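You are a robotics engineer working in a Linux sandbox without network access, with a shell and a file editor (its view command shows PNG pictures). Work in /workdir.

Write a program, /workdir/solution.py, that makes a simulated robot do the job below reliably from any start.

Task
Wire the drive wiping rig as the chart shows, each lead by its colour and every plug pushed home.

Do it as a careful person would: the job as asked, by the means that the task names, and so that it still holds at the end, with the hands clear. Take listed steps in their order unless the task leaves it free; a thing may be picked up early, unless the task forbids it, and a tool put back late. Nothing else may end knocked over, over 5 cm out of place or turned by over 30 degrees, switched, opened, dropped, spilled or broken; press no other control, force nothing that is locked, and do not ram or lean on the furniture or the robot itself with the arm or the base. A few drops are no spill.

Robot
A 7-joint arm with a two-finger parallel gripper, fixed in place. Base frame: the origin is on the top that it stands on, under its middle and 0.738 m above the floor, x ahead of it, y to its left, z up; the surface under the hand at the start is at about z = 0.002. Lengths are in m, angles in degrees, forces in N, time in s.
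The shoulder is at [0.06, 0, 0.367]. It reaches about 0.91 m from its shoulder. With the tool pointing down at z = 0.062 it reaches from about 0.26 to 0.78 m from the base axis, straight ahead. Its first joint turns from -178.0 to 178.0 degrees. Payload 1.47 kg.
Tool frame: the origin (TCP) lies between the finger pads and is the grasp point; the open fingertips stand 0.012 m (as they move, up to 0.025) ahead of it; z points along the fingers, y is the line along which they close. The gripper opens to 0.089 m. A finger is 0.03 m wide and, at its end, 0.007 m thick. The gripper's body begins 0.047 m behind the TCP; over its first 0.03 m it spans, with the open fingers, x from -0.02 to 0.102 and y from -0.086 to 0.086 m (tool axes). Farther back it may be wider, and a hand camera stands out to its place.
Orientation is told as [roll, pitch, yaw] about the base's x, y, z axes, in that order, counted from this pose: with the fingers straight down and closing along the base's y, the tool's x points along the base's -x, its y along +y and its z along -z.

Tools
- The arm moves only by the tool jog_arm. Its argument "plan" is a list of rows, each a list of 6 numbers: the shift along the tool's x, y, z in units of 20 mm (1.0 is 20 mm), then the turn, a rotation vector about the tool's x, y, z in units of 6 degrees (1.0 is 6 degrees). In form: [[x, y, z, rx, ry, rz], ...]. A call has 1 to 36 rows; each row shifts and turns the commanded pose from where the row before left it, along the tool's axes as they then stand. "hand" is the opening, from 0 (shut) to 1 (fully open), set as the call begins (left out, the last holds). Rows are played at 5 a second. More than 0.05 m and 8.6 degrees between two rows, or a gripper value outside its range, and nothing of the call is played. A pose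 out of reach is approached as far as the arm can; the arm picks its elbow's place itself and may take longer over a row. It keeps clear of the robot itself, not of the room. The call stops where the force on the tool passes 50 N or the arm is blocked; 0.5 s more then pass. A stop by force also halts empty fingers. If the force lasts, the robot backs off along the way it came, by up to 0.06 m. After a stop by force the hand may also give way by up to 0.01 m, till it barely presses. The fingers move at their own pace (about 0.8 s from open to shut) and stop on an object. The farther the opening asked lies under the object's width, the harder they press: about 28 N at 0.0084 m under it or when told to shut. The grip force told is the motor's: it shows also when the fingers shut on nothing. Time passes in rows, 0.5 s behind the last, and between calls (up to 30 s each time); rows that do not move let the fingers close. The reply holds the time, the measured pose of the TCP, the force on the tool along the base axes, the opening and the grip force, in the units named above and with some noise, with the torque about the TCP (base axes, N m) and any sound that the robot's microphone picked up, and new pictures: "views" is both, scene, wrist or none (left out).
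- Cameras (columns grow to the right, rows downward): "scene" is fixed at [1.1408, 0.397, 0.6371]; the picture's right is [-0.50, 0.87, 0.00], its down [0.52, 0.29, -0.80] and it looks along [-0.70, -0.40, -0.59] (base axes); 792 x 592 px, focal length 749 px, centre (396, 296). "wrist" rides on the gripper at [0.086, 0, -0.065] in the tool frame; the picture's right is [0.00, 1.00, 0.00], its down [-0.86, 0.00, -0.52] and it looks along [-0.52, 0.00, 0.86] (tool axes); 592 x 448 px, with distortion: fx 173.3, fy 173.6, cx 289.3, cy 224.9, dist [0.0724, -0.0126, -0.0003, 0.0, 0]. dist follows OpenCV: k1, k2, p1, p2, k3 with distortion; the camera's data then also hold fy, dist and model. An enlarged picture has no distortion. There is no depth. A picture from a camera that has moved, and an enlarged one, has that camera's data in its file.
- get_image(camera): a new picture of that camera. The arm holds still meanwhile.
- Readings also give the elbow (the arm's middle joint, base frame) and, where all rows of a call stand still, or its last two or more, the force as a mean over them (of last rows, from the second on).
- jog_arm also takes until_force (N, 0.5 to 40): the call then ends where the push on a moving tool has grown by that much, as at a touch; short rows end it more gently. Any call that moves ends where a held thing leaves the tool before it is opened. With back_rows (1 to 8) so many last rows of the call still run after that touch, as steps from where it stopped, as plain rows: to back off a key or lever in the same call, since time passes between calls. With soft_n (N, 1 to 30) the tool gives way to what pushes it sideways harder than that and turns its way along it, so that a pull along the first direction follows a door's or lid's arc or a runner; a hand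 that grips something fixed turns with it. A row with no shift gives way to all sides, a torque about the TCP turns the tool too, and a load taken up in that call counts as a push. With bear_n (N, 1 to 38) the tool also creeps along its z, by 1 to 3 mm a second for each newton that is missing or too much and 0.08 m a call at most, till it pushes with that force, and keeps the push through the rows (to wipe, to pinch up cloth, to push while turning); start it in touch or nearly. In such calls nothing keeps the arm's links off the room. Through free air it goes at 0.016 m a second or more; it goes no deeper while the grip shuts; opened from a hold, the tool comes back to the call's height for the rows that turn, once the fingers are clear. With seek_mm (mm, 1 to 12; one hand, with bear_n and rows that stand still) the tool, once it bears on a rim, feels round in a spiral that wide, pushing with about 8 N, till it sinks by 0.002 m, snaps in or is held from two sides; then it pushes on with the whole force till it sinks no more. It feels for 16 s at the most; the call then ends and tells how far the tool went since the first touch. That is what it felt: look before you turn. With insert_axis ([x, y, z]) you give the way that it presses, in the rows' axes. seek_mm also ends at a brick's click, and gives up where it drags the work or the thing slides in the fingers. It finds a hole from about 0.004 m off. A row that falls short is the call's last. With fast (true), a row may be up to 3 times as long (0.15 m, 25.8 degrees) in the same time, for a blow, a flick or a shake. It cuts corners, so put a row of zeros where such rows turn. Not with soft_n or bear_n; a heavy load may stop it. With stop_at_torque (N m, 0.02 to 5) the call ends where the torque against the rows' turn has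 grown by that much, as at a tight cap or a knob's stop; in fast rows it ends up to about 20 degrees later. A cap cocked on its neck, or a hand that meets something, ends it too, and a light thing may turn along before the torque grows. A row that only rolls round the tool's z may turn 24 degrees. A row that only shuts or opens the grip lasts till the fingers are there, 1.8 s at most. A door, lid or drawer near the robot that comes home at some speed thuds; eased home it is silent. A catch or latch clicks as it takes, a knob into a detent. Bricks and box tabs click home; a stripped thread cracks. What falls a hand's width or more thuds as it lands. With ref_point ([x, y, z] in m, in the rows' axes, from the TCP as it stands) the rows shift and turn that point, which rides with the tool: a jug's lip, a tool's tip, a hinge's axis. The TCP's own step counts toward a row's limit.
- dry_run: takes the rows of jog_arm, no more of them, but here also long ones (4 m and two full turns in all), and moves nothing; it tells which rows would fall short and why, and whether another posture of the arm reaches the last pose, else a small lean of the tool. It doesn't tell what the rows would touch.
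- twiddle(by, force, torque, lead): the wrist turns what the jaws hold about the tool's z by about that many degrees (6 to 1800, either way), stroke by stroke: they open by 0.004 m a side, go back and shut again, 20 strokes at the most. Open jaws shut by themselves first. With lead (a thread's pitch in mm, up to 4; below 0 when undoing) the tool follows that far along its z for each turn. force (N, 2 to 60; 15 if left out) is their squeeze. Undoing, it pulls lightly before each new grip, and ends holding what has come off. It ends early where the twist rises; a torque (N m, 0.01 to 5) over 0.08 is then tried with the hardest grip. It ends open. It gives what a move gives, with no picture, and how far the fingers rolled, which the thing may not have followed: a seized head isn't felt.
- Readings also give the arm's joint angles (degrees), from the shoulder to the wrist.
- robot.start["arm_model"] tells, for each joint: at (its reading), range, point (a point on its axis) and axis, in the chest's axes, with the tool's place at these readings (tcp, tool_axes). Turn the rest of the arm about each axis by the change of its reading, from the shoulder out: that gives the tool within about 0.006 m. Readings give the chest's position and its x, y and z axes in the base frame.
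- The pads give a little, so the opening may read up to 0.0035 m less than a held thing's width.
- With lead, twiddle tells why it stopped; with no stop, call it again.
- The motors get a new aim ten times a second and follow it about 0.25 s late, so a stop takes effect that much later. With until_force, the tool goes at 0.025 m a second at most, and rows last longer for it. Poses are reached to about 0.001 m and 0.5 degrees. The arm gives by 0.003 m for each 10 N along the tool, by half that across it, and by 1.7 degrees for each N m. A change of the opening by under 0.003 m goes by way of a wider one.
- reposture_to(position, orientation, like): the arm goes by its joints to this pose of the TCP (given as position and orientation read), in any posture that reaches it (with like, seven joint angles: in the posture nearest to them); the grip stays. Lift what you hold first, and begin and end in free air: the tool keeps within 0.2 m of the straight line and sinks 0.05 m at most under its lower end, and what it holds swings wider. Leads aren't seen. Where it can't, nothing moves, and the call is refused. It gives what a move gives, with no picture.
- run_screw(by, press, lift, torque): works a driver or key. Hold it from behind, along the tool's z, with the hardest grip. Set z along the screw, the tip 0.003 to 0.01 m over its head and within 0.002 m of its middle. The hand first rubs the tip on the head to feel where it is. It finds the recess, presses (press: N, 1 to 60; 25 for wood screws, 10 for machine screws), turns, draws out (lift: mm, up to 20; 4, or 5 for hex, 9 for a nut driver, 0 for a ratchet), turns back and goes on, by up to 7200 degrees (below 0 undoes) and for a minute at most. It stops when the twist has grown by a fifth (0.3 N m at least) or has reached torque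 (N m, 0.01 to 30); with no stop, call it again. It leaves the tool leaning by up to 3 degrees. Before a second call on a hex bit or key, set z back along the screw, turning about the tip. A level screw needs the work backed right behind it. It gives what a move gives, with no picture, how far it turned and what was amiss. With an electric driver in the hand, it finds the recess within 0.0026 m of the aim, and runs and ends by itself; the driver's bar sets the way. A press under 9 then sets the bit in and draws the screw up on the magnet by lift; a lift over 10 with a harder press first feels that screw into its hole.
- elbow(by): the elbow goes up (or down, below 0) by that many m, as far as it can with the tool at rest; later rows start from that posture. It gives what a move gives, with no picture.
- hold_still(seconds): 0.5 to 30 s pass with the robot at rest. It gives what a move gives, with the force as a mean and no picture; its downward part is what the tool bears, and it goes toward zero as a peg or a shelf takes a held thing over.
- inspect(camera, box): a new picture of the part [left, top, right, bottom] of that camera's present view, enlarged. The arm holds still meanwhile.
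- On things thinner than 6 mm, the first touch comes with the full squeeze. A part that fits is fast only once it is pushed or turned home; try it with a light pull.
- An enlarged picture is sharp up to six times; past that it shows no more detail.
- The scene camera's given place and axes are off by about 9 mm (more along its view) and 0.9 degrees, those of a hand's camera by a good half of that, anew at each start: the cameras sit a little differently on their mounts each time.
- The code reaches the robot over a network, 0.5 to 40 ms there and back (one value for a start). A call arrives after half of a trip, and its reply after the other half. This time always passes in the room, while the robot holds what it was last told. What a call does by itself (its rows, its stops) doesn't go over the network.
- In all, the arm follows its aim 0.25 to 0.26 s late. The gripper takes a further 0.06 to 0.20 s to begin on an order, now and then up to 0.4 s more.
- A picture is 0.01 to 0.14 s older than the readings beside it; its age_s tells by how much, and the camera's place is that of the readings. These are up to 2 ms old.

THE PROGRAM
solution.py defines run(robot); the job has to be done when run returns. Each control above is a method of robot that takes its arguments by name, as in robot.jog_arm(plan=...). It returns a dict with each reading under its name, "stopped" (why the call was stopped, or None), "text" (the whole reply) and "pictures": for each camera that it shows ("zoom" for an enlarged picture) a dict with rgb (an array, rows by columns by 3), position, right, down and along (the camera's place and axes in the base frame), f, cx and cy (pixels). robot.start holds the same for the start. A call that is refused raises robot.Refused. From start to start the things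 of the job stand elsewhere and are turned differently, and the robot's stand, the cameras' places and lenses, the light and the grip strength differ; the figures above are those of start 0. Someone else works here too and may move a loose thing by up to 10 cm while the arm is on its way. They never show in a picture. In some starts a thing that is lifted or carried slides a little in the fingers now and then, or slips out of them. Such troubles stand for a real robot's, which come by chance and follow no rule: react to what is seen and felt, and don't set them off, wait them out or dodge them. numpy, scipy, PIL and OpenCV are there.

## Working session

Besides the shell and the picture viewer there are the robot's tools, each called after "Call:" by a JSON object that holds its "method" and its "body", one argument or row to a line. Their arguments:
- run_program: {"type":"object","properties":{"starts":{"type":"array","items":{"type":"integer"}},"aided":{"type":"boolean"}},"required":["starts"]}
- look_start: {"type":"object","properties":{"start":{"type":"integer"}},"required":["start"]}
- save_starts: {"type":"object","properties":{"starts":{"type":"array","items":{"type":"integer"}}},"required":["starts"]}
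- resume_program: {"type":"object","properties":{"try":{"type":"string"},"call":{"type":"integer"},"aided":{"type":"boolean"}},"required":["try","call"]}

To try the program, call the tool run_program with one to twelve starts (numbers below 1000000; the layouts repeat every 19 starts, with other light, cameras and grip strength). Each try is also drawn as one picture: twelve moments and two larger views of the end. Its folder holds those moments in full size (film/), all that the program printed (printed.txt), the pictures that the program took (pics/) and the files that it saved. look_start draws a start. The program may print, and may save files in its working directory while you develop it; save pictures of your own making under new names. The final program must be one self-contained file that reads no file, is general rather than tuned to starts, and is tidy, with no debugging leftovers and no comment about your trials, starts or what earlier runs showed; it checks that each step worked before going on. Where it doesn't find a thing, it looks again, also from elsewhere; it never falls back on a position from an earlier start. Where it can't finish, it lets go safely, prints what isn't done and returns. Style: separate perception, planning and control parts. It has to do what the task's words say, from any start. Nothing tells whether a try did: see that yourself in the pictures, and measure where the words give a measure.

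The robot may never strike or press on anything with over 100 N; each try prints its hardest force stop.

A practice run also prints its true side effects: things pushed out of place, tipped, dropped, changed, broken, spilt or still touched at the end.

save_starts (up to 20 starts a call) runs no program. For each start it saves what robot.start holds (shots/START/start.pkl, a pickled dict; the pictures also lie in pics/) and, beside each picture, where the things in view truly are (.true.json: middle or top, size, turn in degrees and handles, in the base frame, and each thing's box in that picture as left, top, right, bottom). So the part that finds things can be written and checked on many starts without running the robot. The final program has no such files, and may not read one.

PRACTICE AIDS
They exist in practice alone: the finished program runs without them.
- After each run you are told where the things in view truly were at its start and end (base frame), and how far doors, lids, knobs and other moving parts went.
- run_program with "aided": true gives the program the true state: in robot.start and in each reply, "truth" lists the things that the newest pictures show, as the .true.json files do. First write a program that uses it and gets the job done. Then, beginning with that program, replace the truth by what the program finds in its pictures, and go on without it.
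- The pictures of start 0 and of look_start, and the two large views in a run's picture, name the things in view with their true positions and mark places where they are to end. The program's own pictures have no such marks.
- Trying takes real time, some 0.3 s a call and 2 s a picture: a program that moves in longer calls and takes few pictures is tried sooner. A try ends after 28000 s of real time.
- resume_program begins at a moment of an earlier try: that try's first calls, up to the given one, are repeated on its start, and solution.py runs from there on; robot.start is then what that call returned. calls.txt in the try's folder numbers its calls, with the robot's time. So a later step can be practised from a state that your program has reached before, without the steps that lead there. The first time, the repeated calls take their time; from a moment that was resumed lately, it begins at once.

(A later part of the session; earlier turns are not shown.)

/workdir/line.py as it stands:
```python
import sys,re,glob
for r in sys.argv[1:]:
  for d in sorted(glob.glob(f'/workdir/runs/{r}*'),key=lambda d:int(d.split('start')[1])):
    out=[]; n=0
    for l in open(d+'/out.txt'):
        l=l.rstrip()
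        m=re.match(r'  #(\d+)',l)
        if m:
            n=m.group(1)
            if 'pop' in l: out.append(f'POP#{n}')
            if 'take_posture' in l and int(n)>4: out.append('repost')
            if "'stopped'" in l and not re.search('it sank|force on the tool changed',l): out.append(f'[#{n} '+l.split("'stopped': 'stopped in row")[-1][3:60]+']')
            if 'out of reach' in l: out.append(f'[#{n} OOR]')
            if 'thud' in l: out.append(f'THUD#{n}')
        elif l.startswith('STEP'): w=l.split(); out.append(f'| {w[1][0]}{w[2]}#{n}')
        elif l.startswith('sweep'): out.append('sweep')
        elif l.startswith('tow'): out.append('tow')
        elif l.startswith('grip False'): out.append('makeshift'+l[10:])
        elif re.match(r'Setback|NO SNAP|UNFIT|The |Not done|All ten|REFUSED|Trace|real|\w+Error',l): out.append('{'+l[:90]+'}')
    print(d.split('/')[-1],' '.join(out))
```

```bash
cd /workdir && python3 line.py 031; cat build.sh; wc -l src/*.py
```

```text
031_start760320 | r5#21 | r4#41 | y9#60 | g8#79 tow | y3#94 | g7#115 sweep | g8#138 | b6#158 | w2#179 | w0#200 | b1#221 makeshift 18.2 | b1#238 {All ten plugs are home.} {real time 540}
031_start760340 | r5#21 | r4#40 | b1#61 | b6#83 | w2#104 | w0#124 | y9#144 | y3#164 | g7#182 | g8#203 makeshift 19.3 | g8#218 {All ten plugs are home.} {real time 443}
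031_start760360 | g8#21 makeshift 18.6 | y3#36 sweep | y9#57 | r4#75 | r5#94 | g7#112 tow | g8#128 sweep makeshift 18.0 | g7#145 tow | b1#161 | w0#180 | b6#199 | w2#218 | g7#237 sweep | g8#258 {All ten plugs are home.} {real time 535}
031_start950040 | g7#21 | g8#39 makeshift 19.6 | g8#54 | w2#74 | w0#92 | b6#110 sweep | b1#131 sweep | r5#153 sweep | r4#173 | y9#191 | y3#209 sweep {All ten plugs are home.} {real time 488}
031_start950080 | b1#21 sweep | r4#42 | r5#60 | y9#81 | y3#103 | b6#123 | g7#145 | g8#165 | w2#186 | w0#205 {Setback: the hand was stopped on its way.} | w0#222 {All ten plugs are home.} {real time 466}
031_start950120 | r4#20 | r5#40 | g7#58 | g8#79 | w2#97 | y9#117 tow | y3#133 sweep | y9#154 sweep | w0#175 | b6#196 | b1#217 sweep {All ten plugs are home.} {real time 523}
031_start950140 | r4#21 | r5#40 | g7#59 | g8#78 sweep | w0#100 | w2#119 sweep | b6#140 sweep | b1#161 | y9#181 sweep [#191  the held thing left the tool; the commanded pose is '}] {Setback: the hand was stopped on its way.} | y3#196 sweep | y9#218 {The blue plug in socket 2 is seated anew.} POP#243 {All ten plugs are home.} {real time 527}
031_start950180 | r4#21 | r5#40 | w2#58 | w0#76 tow repost | w0#93 | b1#113 | b6#133 sweep | y3#154 | g7#174 | y9#193 | g8#213 tow | g8#228 {All ten plugs are home.} {real time 488}
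031_start950220 | g8#21 tow | b1#36 | g8#56 tow | b6#72 | w2#93 | w0#112 tow | w0#126 | r4#144 sweep | r5#165 | g7#183 tow | g7#199 sweep | g8#221 sweep makeshift 17.9 | y3#239 sweep | y9#259 sweep | g8#279 sweep {All ten plugs are home.} {real time 671}
031_start950239 | g8#21 tow | b1#36 | g8#55 makeshift 17.9 | b6#71 | w2#90 | w0#108 tow | w0#122 | r4#140 sweep | r5#161 | g7#181 makeshift 18.2 | g7#196 sweep makeshift 18.2 | y9#217 | y3#235 sweep | g7#256 sweep {Setback: the hand did not get to its place.} repost | g8#292 sweep | g7#313 sweep makeshift 18.0 | g7#330 {All ten plugs are home.} {real time 710}
031_start950260 | b1#21 | r4#42 | r5#61 | w0#80 tow | w0#95 sweep | w2#115 sweep | y9#138 | g8#159 sweep | g7#182 | y3#202 tow | b6#216 sweep | y3#238 sweep {The white plug in socket 3 is seated anew.} POP#269 {All ten plugs are home.} {real time 564}
031_start950300 | r4#21 | r5#40 | w2#60 | w0#82 | b6#100 | b1#120 | g8#138 | g7#158 sweep | y9#178 sweep | y3#201 sweep {All ten plugs are home.} {real time 498}
#!/bin/bash
cd /workdir
if [ "$1" = final ]; then cat src/[a-f]_*.py | grep -v '#DEV' > solution.py; else cat src/[a-f]_*.py $2 src/z_dev.py > solution.py; fi
python3 -m py_compile solution.py
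   80 src/a_head.py
  225 src/b_rig.py
  317 src/c_plug.py
  417 src/d_plan.py
  136 src/e_arm.py
  483 src/f_job.py
   17 src/gather.py
   18 src/r_drop.py
   13 src/r_resume.py
   57 src/z_dev.py
 1763 total
```

```bash
cd /workdir && ./build.sh final && sed -n 1,640p solution.py
```

```text
"""Wire the drive wiping rig as its chart shows.

The program finds the row of boxes, calibrates the hand camera on the sockets, reads the
chart, and then takes one plug after the other to its socket and pushes it in till it snaps.
Lengths are in metres and angles in radians unless a name says otherwise.
"""
import cv2
import numpy as np
from scipy import ndimage
from scipy.optimize import least_squares
from scipy.spatial.transform import Rotation

# ======================================================================================
# The shapes of the things and of the robot
# ======================================================================================
UP = np.array([0.0, 0.0, 1.0])
TABLE_Z = 0.002

# The rig's own axes: s runs along the row from the blue dock to the green one, d points
# out of the faces that carry the sockets.
SOCKET_S = np.array([-0.220, -0.176, -0.106, -0.068, -0.030, 0.030, 0.068, 0.106, 0.176, 0.220])
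SOCKET_KIND = ("power", "data", "power", "power", "power", "power", "data", "data", "data", "power")
SOCKET_Z = TABLE_Z + 0.036
BOX_TOP = TABLE_Z + 0.058
BOX_DEPTH = 0.108
ROW_HALF = 0.249
DOCK_S = 0.198

# A plug's axes: x towards its tip, z up as it lies flat; its place is the middle of its body.
COLOURS = ("red", "yellow", "green", "blue", "white")
PLUG_WIDTH = {"power": 0.015, "data": 0.018}
PLUG_HEIGHT = 0.015
PLUG_HALF = 0.016
PLUG_ROUNDING = 0.0025
TIP_LENGTH = 0.010
BOOT_LENGTH = 0.010
CABLE_WIDTH = 0.004

STAND_LOW = np.array([-0.14, -0.135, 0.06])        # the plate that carries the arm
STAND_HIGH = np.array([0.145, 0.22, 0.10])
SHOULDER = np.array([0.06, 0.0, 0.367])
ARM_FOLDED, ARM_STRETCHED = 0.137, 0.649           # from the shoulder to the wrist
FINGER_END = 0.025                                 # ahead of the TCP, at small openings
FINGER_HALF = 0.015
FINGER_THICK = 0.007
WIDE_OPEN = 0.089
MOUNT_LEEWAY = np.array([0.005, 0.005, 0.008, 0.01, 0.01, 0.01, 0.01])   # the hand camera's place, turn and scale
TOOL_DOWN = np.diag([-1.0, 1.0, -1.0])
IN_TOOL = (np.zeros(3), np.eye(3))                 # the tool's pose in its own frame


def unit(angle):
    """The level unit vector with this bearing."""
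    return np.array([np.cos(angle), np.sin(angle), 0.0])


def wrap(angle):
    return (angle + np.pi) % (2 * np.pi) - np.pi


def turn(axis, angle):
    return Rotation.from_rotvec(np.asarray(axis, float) * angle).as_matrix()


def tool_axes(heading, back=0.0, side=0.0):
    """Fingers down astride a bearing with the camera behind them; back and side lean the hand (degrees)."""
    return (turn(UP, heading) @ turn([1, 0, 0], np.radians(side)) @ turn([0, 1, 0], -np.radians(back))
            @ TOOL_DOWN)


def heading_of(axes):
    """The bearing that a tool with these axes stands astride."""
    return np.arctan2(-axes[0, 1], axes[1, 1])


def block(x, y, z):
    """All points that these values of x, y and z span."""
    return np.stack(np.meshgrid(x, y, z), axis=-1).reshape(-1, 3)


# ======================================================================================
# Perception
# ======================================================================================
class View:
    """A picture with the camera that took it; mount corrects that camera's given pose."""

    def __init__(self, picture, mount=np.zeros(7), fingers=()):
        self.picture = picture
        self.fingers = fingers
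        self.rgb = np.ascontiguousarray(picture["rgb"], dtype=np.uint8)
        axes = np.stack([picture["right"], picture["down"], picture["along"]], axis=1)
        self.position = np.asarray(picture["position"]) + axes @ mount[:3]
        self.axes = axes @ Rotation.from_rotvec(mount[3:6]).as_matrix()
        self.focal = np.array([picture["f"], picture.get("fy", picture["f"])]) * (1 + mount[6])
        self.centre = np.array([picture["cx"], picture["cy"]])
        self.dist = picture.get("dist", (0.0, 0.0))

    def project(self, points):
        """Pixels of base-frame points; those beside or behind the camera go far off the picture."""
        local = (np.asarray(points) - self.position) @ self.axes
        flat = local[..., :2] / np.maximum(local[..., 2:], 1e-6)
        r2 = np.minimum((flat ** 2).sum(-1, keepdims=True), 5.0)
        pixels = self.centre + self.focal * flat * (1 + self.dist[0] * r2 + self.dist[1] * r2 ** 2)
        return np.clip(pixels, -1e4, 1e4)

    def shows(self, points, margin=0):
        pixels = self.project(points)
        size = np.array(self.rgb.shape[1::-1])
        return np.all((pixels >= margin) & (pixels <= size - 1 - margin), axis=-1)

    def sample(self, points):
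        """The colours seen at a grid of points, black where the picture ends."""
        pixels = self.project(points).astype(np.float32)
        return cv2.remap(self.rgb, pixels[..., 0], pixels[..., 1], cv2.INTER_LINEAR)


class Rig:
    """Where the row of boxes stands, and which plugs are seated in it (by socket)."""

    def __init__(self, x, y, bearing, socket_z=SOCKET_Z):
        self.params = np.array([x, y, bearing, socket_z])
        self.origin = np.array([x, y, 0.0])
        self.along = unit(bearing)
        self.out = unit(bearing + np.pi / 2)
        self.heading = wrap(bearing - np.pi / 2)      # the way a plug points as it goes in
        self.socket_z = socket_z
        self.table_z = socket_z - (SOCKET_Z - TABLE_Z)
        self.seated = {}

    def point(self, s, d, z):
        s, d, z = (np.asarray(v, float)[..., None] for v in (s, d, z))
        return self.origin + s * self.along + d * self.out + z * UP

    def local(self, points):
        return (np.asarray(points) - self.origin) @ np.stack([self.along, self.out, UP], axis=1)

    def corners(self, s, d, z):
        return self.point(*np.meshgrid(s, d, z)).reshape(-1, 3)

    def socket(self, index):
        return self.point(SOCKET_S[index], 0.0, self.socket_z)

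    def anchors(self, colour):
        """Where a lead is plugged in."""
        return [plug.place for plug in self.seated.values() if plug.colour == colour]


def hue_masks(rgb):
    """Masks of the four strong colours in a picture."""
    hue, sat, val = cv2.split(cv2.cvtColor(np.float32(rgb) / 255, cv2.COLOR_RGB2HSV))
    lit = val > 0.12
    return {"red": lit & (sat > 0.42) & ((hue < 14) | (hue > 335)),
            "yellow": lit & (sat > 0.5) & (hue > 38) & (hue < 68),
            "green": lit & (sat > 0.3) & (hue > 90) & (hue < 165),
            "blue": lit & (sat > 0.4) & (hue > 195) & (hue < 245)}


def find_rig(view):
    """Rough place of the row from the tops of its two docks, or None."""
    cell, half = 0.005, 1.0
    ticks = np.arange(-half, half + cell / 2, cell)
    x, y = np.meshgrid(ticks, ticks)
    grid = np.stack([x, y, np.full_like(x, BOX_TOP)], axis=-1)
    masks = hue_masks(view.sample(grid))
    middle, apart = len(ticks) // 2, round(DOCK_S / cell)
    best = (0.35, None)
    for degrees in range(-180, 180):
        warp = cv2.getRotationMatrix2D((middle, middle), degrees, 1.0)
        fits = []
        for colour, shift in (("green", -apart), ("blue", apart)):
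            turned = cv2.warpAffine(np.float32(masks[colour]), warp, x.shape)
            fit = cv2.blur(turned, (21, 17)) - 0.5 * cv2.blur(turned, (31, 27))
            fits.append(np.roll(np.maximum(fit, 0), shift, axis=1))
        score = np.sqrt(fits[0] * fits[1])
        row, column = np.unravel_index(score.argmax(), score.shape)
        if score[row, column] > best[0]:
            bearing = np.radians(degrees)
            front = ticks[column] * unit(bearing) + (ticks[row] + 0.035) * unit(bearing + np.pi / 2)
            best = (score[row, column], Rig(front[0], front[1], bearing))
    return best[1]


def darkness(rgb, scale):
    """How much darker each pixel is than the face around it (scale: pixels along the row)."""
    level = np.log(np.float32(rgb).max(axis=-1) + 8)
    return cv2.morphologyEx(level, cv2.MORPH_CLOSE, np.ones((1, scale), np.uint8)) - level


def match_row(view, rough):
    """Refine the row's place by the pattern of its sockets and their labels and by the docks' colours, or None."""
    s, z = np.meshgrid(np.arange(-240, 241) / 1000, np.arange(-8, 23) / 1000)
    beside = np.abs(s[..., None] - SOCKET_S)
    widths = np.array([0.0065 if kind == "data" else 0.003 for kind in SOCKET_KIND])
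    holes = (beside <= widths).any(axis=-1) & (np.abs(z) <= 0.003)
    labels = (beside <= 0.013).any(axis=-1) & (np.abs(z - 0.016) <= 0.005)
    marks = cv2.GaussianBlur(np.float32(holes + 0.7 * labels), (0, 0), 1.2)
    docks = np.float32(np.sign(s) * (np.abs(np.abs(s) - DOCK_S) < ROW_HALF - DOCK_S) * (z < -0.003))
    docks /= np.abs(docks).sum()
    wide_s, wide_z = np.meshgrid(np.arange(-320, 321) / 1000, np.arange(-38, 53) / 1000)
    best = (0.25, None)
    for swing in np.radians(np.arange(-6, 7)):
        for d in np.arange(-0.075, 0.076, 0.005):
            rig = Rig(*rough.point(0, d, 0)[:2], rough.params[2] + swing)
            faces = view.sample(rig.point(wide_s, 0, SOCKET_Z + wide_z))
            masks = hue_masks(faces)
            scores = (cv2.matchTemplate(np.minimum(darkness(faces, 31), 0.5), marks, cv2.TM_CCOEFF_NORMED)
                      * cv2.matchTemplate(np.float32(masks["green"]) - masks["blue"], docks, cv2.TM_CCORR).clip(0))
            at = np.unravel_index(scores.argmax(), scores.shape)
            if scores[at] > best[0]:
                middle = rig.point(wide_s[at] - s[0, 0], 0, SOCKET_Z + wide_z[at] - z[0, 0])
                best = (scores[at], Rig(middle[0], middle[1], rig.params[2], middle[2]))
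    return best[1]


def peak(scores):
    """Column and row of the maximum to a part of a pixel, or None if it lies on the border."""
    v, u = np.unravel_index(scores.argmax(), scores.shape)
    if not (0 < u < scores.shape[1] - 1 and 0 < v < scores.shape[0] - 1):
        return None
    return np.array([at + (c - a) / (2 * (2 * b - a - c) + 1e-9)
                     for at, (a, b, c) in ((u, scores[v, u - 1:u + 2]), (v, scores[v - 1:v + 2, u]))])


def spot_socket(view, rig, index, reach):
    """The pixel of an empty socket's middle, sought this far round its expected place, or None."""
    cell = 0.00015
    pad = round(reach / cell)
    s, z = np.meshgrid(np.arange(-62 - pad, 63 + pad) * cell, np.arange(-40 - pad, 41 + pad) * cell)
    patch = rig.point(SOCKET_S[index] + s, 0, rig.socket_z + z)
    if not view.shows(patch[pad:-pad, pad:-pad]).all():
        return None
    if SOCKET_KIND[index] == "power":
        outside = np.hypot(s, z) - 0.0034
    else:
        outside = np.maximum(np.abs(s) - 0.0066, np.abs(z) - 0.0029)
    rim = (np.tanh(outside / 0.0003) * np.exp(-(outside / 0.0012) ** 2))[pad:-pad, pad:-pad]
    rim = np.where(rim > 0, rim / rim[rim > 0].sum(), rim / -rim[rim < 0].sum())
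    grey = np.float32(view.sample(patch)).mean(axis=-1)
    scores = cv2.matchTemplate(grey / (np.median(grey) + 1), np.float32(rim), cv2.TM_CCORR)
    found = peak(scores)
    if found is None or scores.max() < 0.2:
        return None
    ds, dz = (found - pad) * cell
    return view.project(rig.point(SOCKET_S[index] + ds, 0, rig.socket_z + dz))


def adjust(sightings, rig, mount):
    """Fit the row's place and the hand camera's mount to (picture, socket, pixel) sightings."""

    def errors(x):
        trial = Rig(*x[:4])
        misses = [(View(picture, x[4:]).project(trial.socket(index)) - pixel) / 0.3
                  for picture, index, pixel in sightings]
        return np.concatenate(misses + [x[4:] / MOUNT_LEEWAY, [(x[3] - SOCKET_Z) / 0.0005]])

    fit = least_squares(errors, np.r_[rig.params, mount], loss="soft_l1", f_scale=2.0, x_scale=0.001)
    return Rig(*fit.x[:4]), fit.x[4:], 0.3 * np.median(np.abs(fit.fun))


def block_corners(mask):
    """Corners of the largest solid block in a mask, clockwise from the top left, or None."""
    solid = cv2.morphologyEx(np.uint8(mask), cv2.MORPH_CLOSE, np.ones((13, 13), np.uint8))
    solid = cv2.morphologyEx(np.uint8(ndimage.binary_fill_holes(solid)), cv2.MORPH_OPEN,
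                             np.ones((41, 41), np.uint8))
    labels, count = ndimage.label(solid)
    if not count:
        return None
    pixels = np.argwhere(labels == np.bincount(labels[labels > 0]).argmax())[:, ::-1]
    return np.array([pixels[(pixels @ way).argmax()] for way in ((-1, -1), (1, -1), (1, 1), (-1, 1))])


def read_chart(view, rig):
    """The colour that the chart gives each socket, or None if it can't be read for sure."""
    s, rise = np.meshgrid(np.arange(400, -400, -1) / 1000, np.arange(360, 100, -1) / 1000)
    flat = view.sample(rig.point(s, -0.16 - 0.47 * rise, 0.88 * rise))
    masks = hue_masks(flat)
    blocks = [block_corners(masks[colour]) for colour in ("green", "blue")]
    if any(block is None for block in blocks):
        return None
    # The chart draws the row to scale; here in its own millimetres, down from the blocks' foot.
    drawn = [(x + dx, y) for x in (-193, 112) for dx, y in ((0, -87), (81, -87), (81, 0), (0, 0))]
    warp, _ = cv2.findHomography(np.float32(drawn), np.float32(np.vstack(blocks)))
    if warp is None:
        return None

    def colours(places):
        pixels = cv2.perspectiveTransform(np.float32([places]), warp)
        return np.float32(cv2.remap(cv2.medianBlur(flat, 5), pixels[..., 0], pixels[..., 1], cv2.INTER_LINEAR))

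    paper = np.median(colours([(x, 16) for x in (-110, 0, 110, -153, 153)])[0], axis=0)
    dots = colours([(-772 * place, -14) for place in SOCKET_S]) / np.maximum(paper, 1) * 200
    found = hue_masks(dots)
    found["white"] = dots.min(axis=-1) > 160
    names = [[colour for colour, mask in found.items() if mask[0, i]] for i in range(len(SOCKET_S))]
    if any(len(name) != 1 for name in names):
        return None
    chart = [name[0] for name in names]
    for colour in set(chart):
        kinds = [kind for kind, name in zip(SOCKET_KIND, chart) if name == colour]
        if len(kinds) != 2 or kinds[0] != kinds[1]:
            return None
    return chart


class Plug:
    """A plug's colour, kind and pose."""

    def __init__(self, colour, kind, place, axes):
        self.colour, self.kind = colour, kind
        self.place, self.axes = np.array(place, float), axes
        self.width = PLUG_WIDTH[kind]
        self.heading = np.arctan2(axes[1, 0], axes[0, 0])
        alike = 4 if kind == "power" else 2
        self.roll = wrap(alike * np.arctan2(axes[2, 1], axes[2, 2])) / alike
        self.rolled = abs(self.roll) > np.radians(10)

    @property
    def breadth(self):
        """How wide the body is from above, rolled as it is."""
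        return np.ptp(self.local(self.corners())[:, 1])

    def at(self, place, axes):
        return Plug(self.colour, self.kind, place, axes)

    def carried(self, before, after):
        """The plug as it rides with the tool from one (position, axes) pose to another."""
        change = after[1] @ before[1].T
        return self.at(after[0] + change @ (self.place - before[0]), change @ self.axes)
< truncated lines 329-362 >
...2
    points, normals = [], []
    for core, end, side, side_before in zip(cores, ends, sides, np.roll(sides, 1, axis=0)):
        count = max(2, int(np.linalg.norm(end - core) / 0.0016))
        points += [core + share * (end - core) for share in np.linspace(0, 1, count)]
        normals += [side] * count
        if side @ side_before < 0.7:
            for share in (0.15, 0.3, 0.7, 0.85):
                between = share * side + (1 - share) * side_before
                points.append(core)
                normals.append(between / (np.linalg.norm(between) + 1e-12))
    points, normals = np.array(points) + PLUG_ROUNDING * np.array(normals), np.array(normals)
    local = (points - plug.place) @ plug.axes
    keep = ~((local[:, 0] < -0.012) & (np.abs(local[:, 1]) < 0.0045)) & view.shows(points, 3)
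    return points[keep], normals[keep]


def fit_plug(plug, views, leeway, reach=0.005):
    """Fit a plug's pose to its outline in the views.

    leeway says how far the pose may be off: three shifts and three turns in the plug's axes.
    Returns the plug and the share of its outline that is seen to lie on an edge.
    """
    leeway = np.asarray(leeway, float)
    change, fitted, agreed = np.zeros(6), plug, 0.0
    for search in (reach, reach, 0.003, 0.002, 0.0012, 0.0012):
        steps = np.arange(-search - 0.0005, search + 0.0005, 0.0001)
        rows, offsets, contrasts = [], [], []
        for view in views:
            points, normals = outline(fitted, view)
            if len(points) < 20:
                return plug, 0.0
            profiles = colour_strength(view.sample(points[:, None] + steps[:, None] * normals[:, None]),
                                       plug.colour)
            falls = -ndimage.gaussian_filter1d(np.sqrt(np.maximum(profiles, 0) + 20), 2.5, axis=1, order=1)
            offsets.append(steps[falls.argmax(axis=1)])
            contrasts.append(falls.max(axis=1))
            rows.append(np.hstack([normals @ plug.axes, np.cross(points - fitted.place, normals) @ plug.axes]))
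        rows, offsets, sharp = np.vstack(rows), np.concatenate(offsets), np.concatenate(contrasts) > 0.08
        step = np.zeros(6)
        for tolerance in (search, search / 2, search / 4, search / 4):
            weights = sharp / (1 + ((offsets - rows @ step) / tolerance) ** 2) ** 2 / 0.0005 ** 2
            step = np.linalg.solve((rows.T * weights) @ rows + np.diag(leeway ** -2),
                                   (rows.T * weights) @ offsets - change / leeway ** 2)
        change += step
        fitted = plug.at(plug.place + plug.axes @ change[:3],
                         plug.axes @ Rotation.from_rotvec(change[3:]).as_matrix())
        on_edge = sharp & (np.abs(offsets - rows @ step) < 0.0007)
        at_ends = np.abs(rows[:, 1]) < 0.7
        agreed = (on_edge.mean() + on_edge[at_ends].sum() / max(at_ends.sum(), 1)) / 2
    return fitted, agreed


def fit_flat_plug(plug, view, table_z):
    """Fit a loose plug as lying flat on the table, or with one end raised if the view clearly shows that."""
    free, agreed = fit_plug(plug, [view], (0.01, 0.01, 0.004, 0.01, 0.08, 0.3))
    likely = free if agreed > 0.8 else plug
    flat = plug.at(np.r_[likely.place[:2], table_z + PLUG_HEIGHT / 2], turn(UP, likely.heading))
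    if np.abs(flat.corners() - likely.corners()).max() < 0.0028:
        flat, flat_agreed = fit_plug(flat, [view], (0.01, 0.01, 1e-5, 1e-4, 1e-4, 0.3), reach=0.0035)
        if flat_agreed > agreed - 0.15:
            return flat, flat_agreed
    return free, agreed


def resting(plug, view, table_z):
    """A plug moved along the line of sight to where it rests on the table."""
    sight = view.position - plug.place
    lift = table_z + PLUG_ROUNDING - plug.corners(-PLUG_ROUNDING)[:, 2].min()
    return plug.at(plug.place + lift * sight / sight[2], plug.axes)


def fit_rolled_plug(plug, view, table_z):
    """Fit a loose plug that its cable holds up on an edge or on its side."""
    guesses = [plug.at(plug.place, Rotation.from_euler("xyz", angles).as_matrix())
               for angles in block(np.radians((-60, -30, 0, 30, 60, 90)), np.radians((0, 15)), (plug.heading,))]
    fitted, agreed = max((fit_plug(resting(guess, view, table_z), [view], (0.01, 0.01, 0.002, 0.2, 0.12, 0.3))
                          for guess in guesses), key=lambda fit: fit[1])
    return resting(fitted, view, table_z), agreed


def fit_lying_plug(plug, view, table_z):
    """Fit a loose plug, however it lies. Returns it and the share of its outline that is seen."""
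    level = plug.at(plug.place, plug.axes @ turn([1, 0, 0], -plug.roll))
    fitted, agreed = fit_flat_plug(level, view, table_z)
    if agreed < 0.85 or plug.rolled:
        rolled, rolled_agreed = fit_rolled_plug(plug, view, table_z)
        if rolled_agreed > (agreed if plug.rolled else max(0.75, agreed + 0.15)):
            return rolled, rolled_agreed
    return fitted, agreed


def disc(radius):
    return cv2.getStructuringElement(cv2.MORPH_ELLIPSE, (2 * radius + 1, 2 * radius + 1))


class Bench:
    """A map of the leads on the bench as seen from above, a millimetre to the cell."""

    LOW = np.array([-0.46, -0.18])
    SIZE = (960, 620)

    def __init__(self, rig):
        self.rig = rig
        s, d = np.meshgrid(*(low + np.arange(size) / 1000 for low, size in zip(self.LOW, self.SIZE)))
        self.points = rig.point(s, d, rig.table_z + PLUG_HEIGHT / 2)
        self.on_mat = (np.abs(s) < 0.34) & (d > 0.0) & (d < 0.28)
        self.masks = {colour: np.zeros(s.shape, bool) for colour in COLOURS}
        self.detail = np.zeros(s.shape)
        self.seen_from = np.zeros(self.points.shape)

    def cells(self, points):
        """Row and column indices of base-frame points."""
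        flat = np.rint((self.rig.local(points)[..., :2] - self.LOW) * 1000).astype(int)
        flat = np.clip(flat, 0, np.array(self.SIZE) - 1)
        return flat[..., 1], flat[..., 0]

    def _open_to(self, view):
        """Cells that the view shows, and no box, seated plug, stand or gripper in front of them."""
        hidden = np.zeros(view.rgb.shape[:2], np.uint8)
        solids = [plug.corners(0.003) for plug in self.rig.seated.values()]
        solids += [self.rig.corners((-ROW_HALF - 0.003, ROW_HALF + 0.003), (-0.2, 0.003), (0, BOX_TOP + 0.002)),
                   block(*zip(STAND_LOW, STAND_HIGH)), *view.fingers]
        for solid in solids:
            cv2.fillConvexPoly(hidden, cv2.convexHull(np.int32(view.project(solid))), 1)
        pixels = np.float32(view.project(self.points))
        hidden = cv2.remap(hidden, pixels[..., 0], pixels[..., 1], cv2.INTER_NEAREST)
        above_gripper = pixels[..., 1] < view.centre[1] + 1.1 * view.focal[1]
        return view.shows(self.points, 1) & (hidden == 0) & above_gripper

    def add(self, view):
        """Take over what a view shows wherever it shows more detail than the map has."""
        known = self._open_to(view)
        ground = known & self.on_mat if (known & self.on_mat).sum() > 500 else known
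        if not ground.any():
            return
        rgb = np.float32(view.sample(self.points))
        mat = np.median(rgb[ground], axis=0) + 1
        rgb *= (mat.mean() / mat) ** 0.7
        found = hue_masks(np.minimum(rgb, 255))
        level = np.where(known, rgb.min(axis=-1), 255).astype(np.float32)
        around = cv2.morphologyEx(cv2.morphologyEx(level, cv2.MORPH_OPEN, np.ones((27, 27), np.uint8)),
                                  cv2.MORPH_CLOSE, np.ones((61, 61), np.uint8))
        pale = (level > 1.45 * np.maximum(around, 0.9 * mat.min())) & (level > 0.72 * rgb.max(axis=-1))
        detail = known * view.focal[0] / np.linalg.norm(self.points - view.position, axis=-1)
        better = detail > self.detail
        self.detail[better] = detail[better]
        self.seen_from[better] = view.position
        for colour, mask in found.items():
            # Glare bleaches the middle of a plug's top.
            mask = mask | (pale & (cv2.morphologyEx(np.uint8(mask & known), cv2.MORPH_CLOSE, disc(6)) > 0)
                           & (colour_strength(rgb, colour) > 25))
            pale &= ~mask
            self.masks[colour][better] = mask[better]
        self.masks["white"][better] = pale[better]

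    def plugs(self, colour, kind):
        """The loose plugs of a colour, the clearest first."""
        mine = np.float32(self.masks[colour])
        evidence = np.maximum(mine, np.float32(0.5) * (self.others(colour) | (self.detail == 0)))
        bulk = cv2.GaussianBlur(mine, (0, 0), 6)
        y, x = np.abs(np.mgrid[-15:16, -44:33][0]), np.mgrid[-15:16, -44:33][1]
        half = PLUG_WIDTH[kind] * 500
        parts = (((np.abs(x) <= 16) & (y <= half - 0.5), 1.0),
                 ((x < -18) & (y <= np.where(x > -26, 3, 1)), 0.3),
                 ((np.abs(x) <= 16) & (y > half + 1), -0.5),
                 ((x < -18) & (x > -30) & (y > 5) & (y < 10), -0.2),
                 ((x > 17) & (y < 10), -0.4))
        pattern = np.float32(sum(weight * part / part.sum() for part, weight in parts))
        found = []
        while bulk.max() > 0.45 and len(found) < 12:
            row, column = np.unravel_index(bulk.argmax(), bulk.shape)
            cv2.circle(bulk, (int(column), int(row)), 14, 0, -1)
            best = (-1.0, None)
            for angle in np.radians(np.arange(0, 360, 4)):
                spin = turn(UP, angle)[:2, :2]
                warp = np.column_stack([spin, np.array([column, row]) - spin @ [56, 21]])
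                patch = cv2.warpAffine(evidence, warp, (101, 43), flags=cv2.INTER_LINEAR | cv2.WARP_INVERSE_MAP)
                _, score, _, corner = cv2.minMaxLoc(cv2.matchTemplate(patch, pattern, cv2.TM_CCORR))
                if score > best[0]:
                    s, d = self.LOW + warp @ [corner[0] + 44, corner[1] + 15, 1] / 1000
                    best = (score, Plug(colour, kind, self.rig.point(s, d, self.points[0, 0, 2]),
                                        turn(UP, self.rig.params[2] + angle)))
            found.append(best)
        plugs = []
        for score, plug in sorted(found, key=lambda item: -item[0]):
            if score > 0.75 and not any(other.covers(plug.place, 0.006) for other in plugs):
                plugs.append(plug)
        return plugs

    def others(self, colour):
        return np.any([mask for other, mask in self.masks.items() if other != colour], axis=0)

    def has(self, plug):
        """Whether the map shows a plug's own colour where that plug is."""
        return self.masks[plug.colour][plug.covers(self.points, -0.002)].mean() > 0.3

    def crosses(self, upper, lower):
        """Whether one lead lies over another, as it then cuts that one's line."""
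        line = cv2.morphologyEx(np.uint8(self.masks[lower]), cv2.MORPH_OPEN, disc(1))
        pieces = np.float32(ndimage.label(line, np.ones((3, 3)))[0])
        between = cv2.dilate(pieces, disc(5)) > cv2.erode(np.where(line, pieces, np.float32(np.inf)), disc(5))
        return (between & self.masks[upper]).sum() > 5

    def clutter(self, place, radius):
        """The leads round a place: map points, lines of sight to them, colours, and which are of a plug's body."""
        row, column = self.cells(place)
        reach = round(radius * 1000)
        window = np.s_[max(row - reach, 0):row + reach, max(column - reach, 0):column + reach]
        parts = []
        for colour, mask in self.masks.items():
            mask = cv2.morphologyEx(np.uint8(mask[window]), cv2.MORPH_OPEN, disc(1))
            bulky = cv2.morphologyEx(mask, cv2.MORPH_OPEN, disc(5))[mask > 0] > 0
            points = self.points[window][mask > 0]
            sights = self.seen_from[window][mask > 0] - points
            parts.append((points, sights / sights[:, 2:], np.full(len(points), colour), bulky))
        return [np.concatenate(part) for part in zip(*parts)]

    def cable_at(self, colour, place):
        """The middle and the bearing of the straight piece of cable nearest to a place, or None."""
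        cable = self.points[self.masks[colour]]
        if not len(cable) or np.linalg.norm(cable - place, axis=1).min() > 0.015:
            return None
        place = cable[np.linalg.norm(cable - place, axis=1).argmin()]
        piece = cable[np.linalg.norm(cable - place, axis=1) < 0.016]
        if len(piece) < 40:
            return None
        spreads, ways = np.linalg.eigh(np.cov(piece[:, :2].T))
        if spreads[0] > 0.0024 ** 2 or spreads[1] < 0.007 ** 2:
            return None
        return piece.mean(axis=0), np.arctan2(ways[1, 1], ways[0, 1])

    def follow(self, colour, start):
        """Places along a lead's cable from a start on it, as (length so far, place); it may run under others."""
        seen = self.masks[colour]
        path = cv2.dilate(np.uint8(seen), disc(5)) | (cv2.dilate(np.uint8(seen), disc(14)) & self.others(colour))
        reached = np.zeros_like(path)
        row, column = self.cells(start)
        cv2.circle(reached, (int(column), int(row)), 6, 1, -1)
        places = []
        for step in range(1, 221):
            before, reached = reached, cv2.dilate(reached, disc(2)) & path
            if step % 5 == 0:
                front = self.points[(reached > before) & seen]
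                if len(front):
                    places.append((step * 0.002, front[len(front) // 2]))
        return places

    def loose_end(self, colour, kind):
        """A guess at a hidden plug, where its cable is last seen; None if the map shows no such cable."""
        pieces, count = ndimage.label(cv2.dilate(np.uint8(self.masks[colour] & self.on_mat), disc(5)))
        if not count:
            return None
        cable = self.points[pieces == np.bincount(pieces[pieces > 0]).argmax()]
        other_end = (self.rig.anchors(colour) or [self.rig.point(0, 1, 0)])[0]
        places = self.follow(colour, cable[np.linalg.norm(cable - other_end, axis=1).argmin()])
        return Plug(colour, kind, places[-1][1], turn(UP, self.rig.heading)) if places else None


# ======================================================================================
# Planning
# ======================================================================================
class Grip:
    """A tool pose and the opening with which the fingers come down to it.

    sink is how far the fingers reach below the top of what they take. A true grip holds a
    plug so that it can be pushed into a socket. way is the line along which they come down.
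    """

    def __init__(self, position, axes, gap, sink=0.0, true=False, way=UP):
        self.position, self.axes, self.gap, self.sink, self.true, self.way = position, axes, gap, sink, true, way
        self.fingertips = position + FINGER_END * axes[:, 2]

    def above(self, height=0.0):
        return self.position + height * self.way, self.axes

    def following(self, before, after):
        """The same grip on a plug that has moved over the table."""
        swing = turn(UP, after.heading - before.heading)
```

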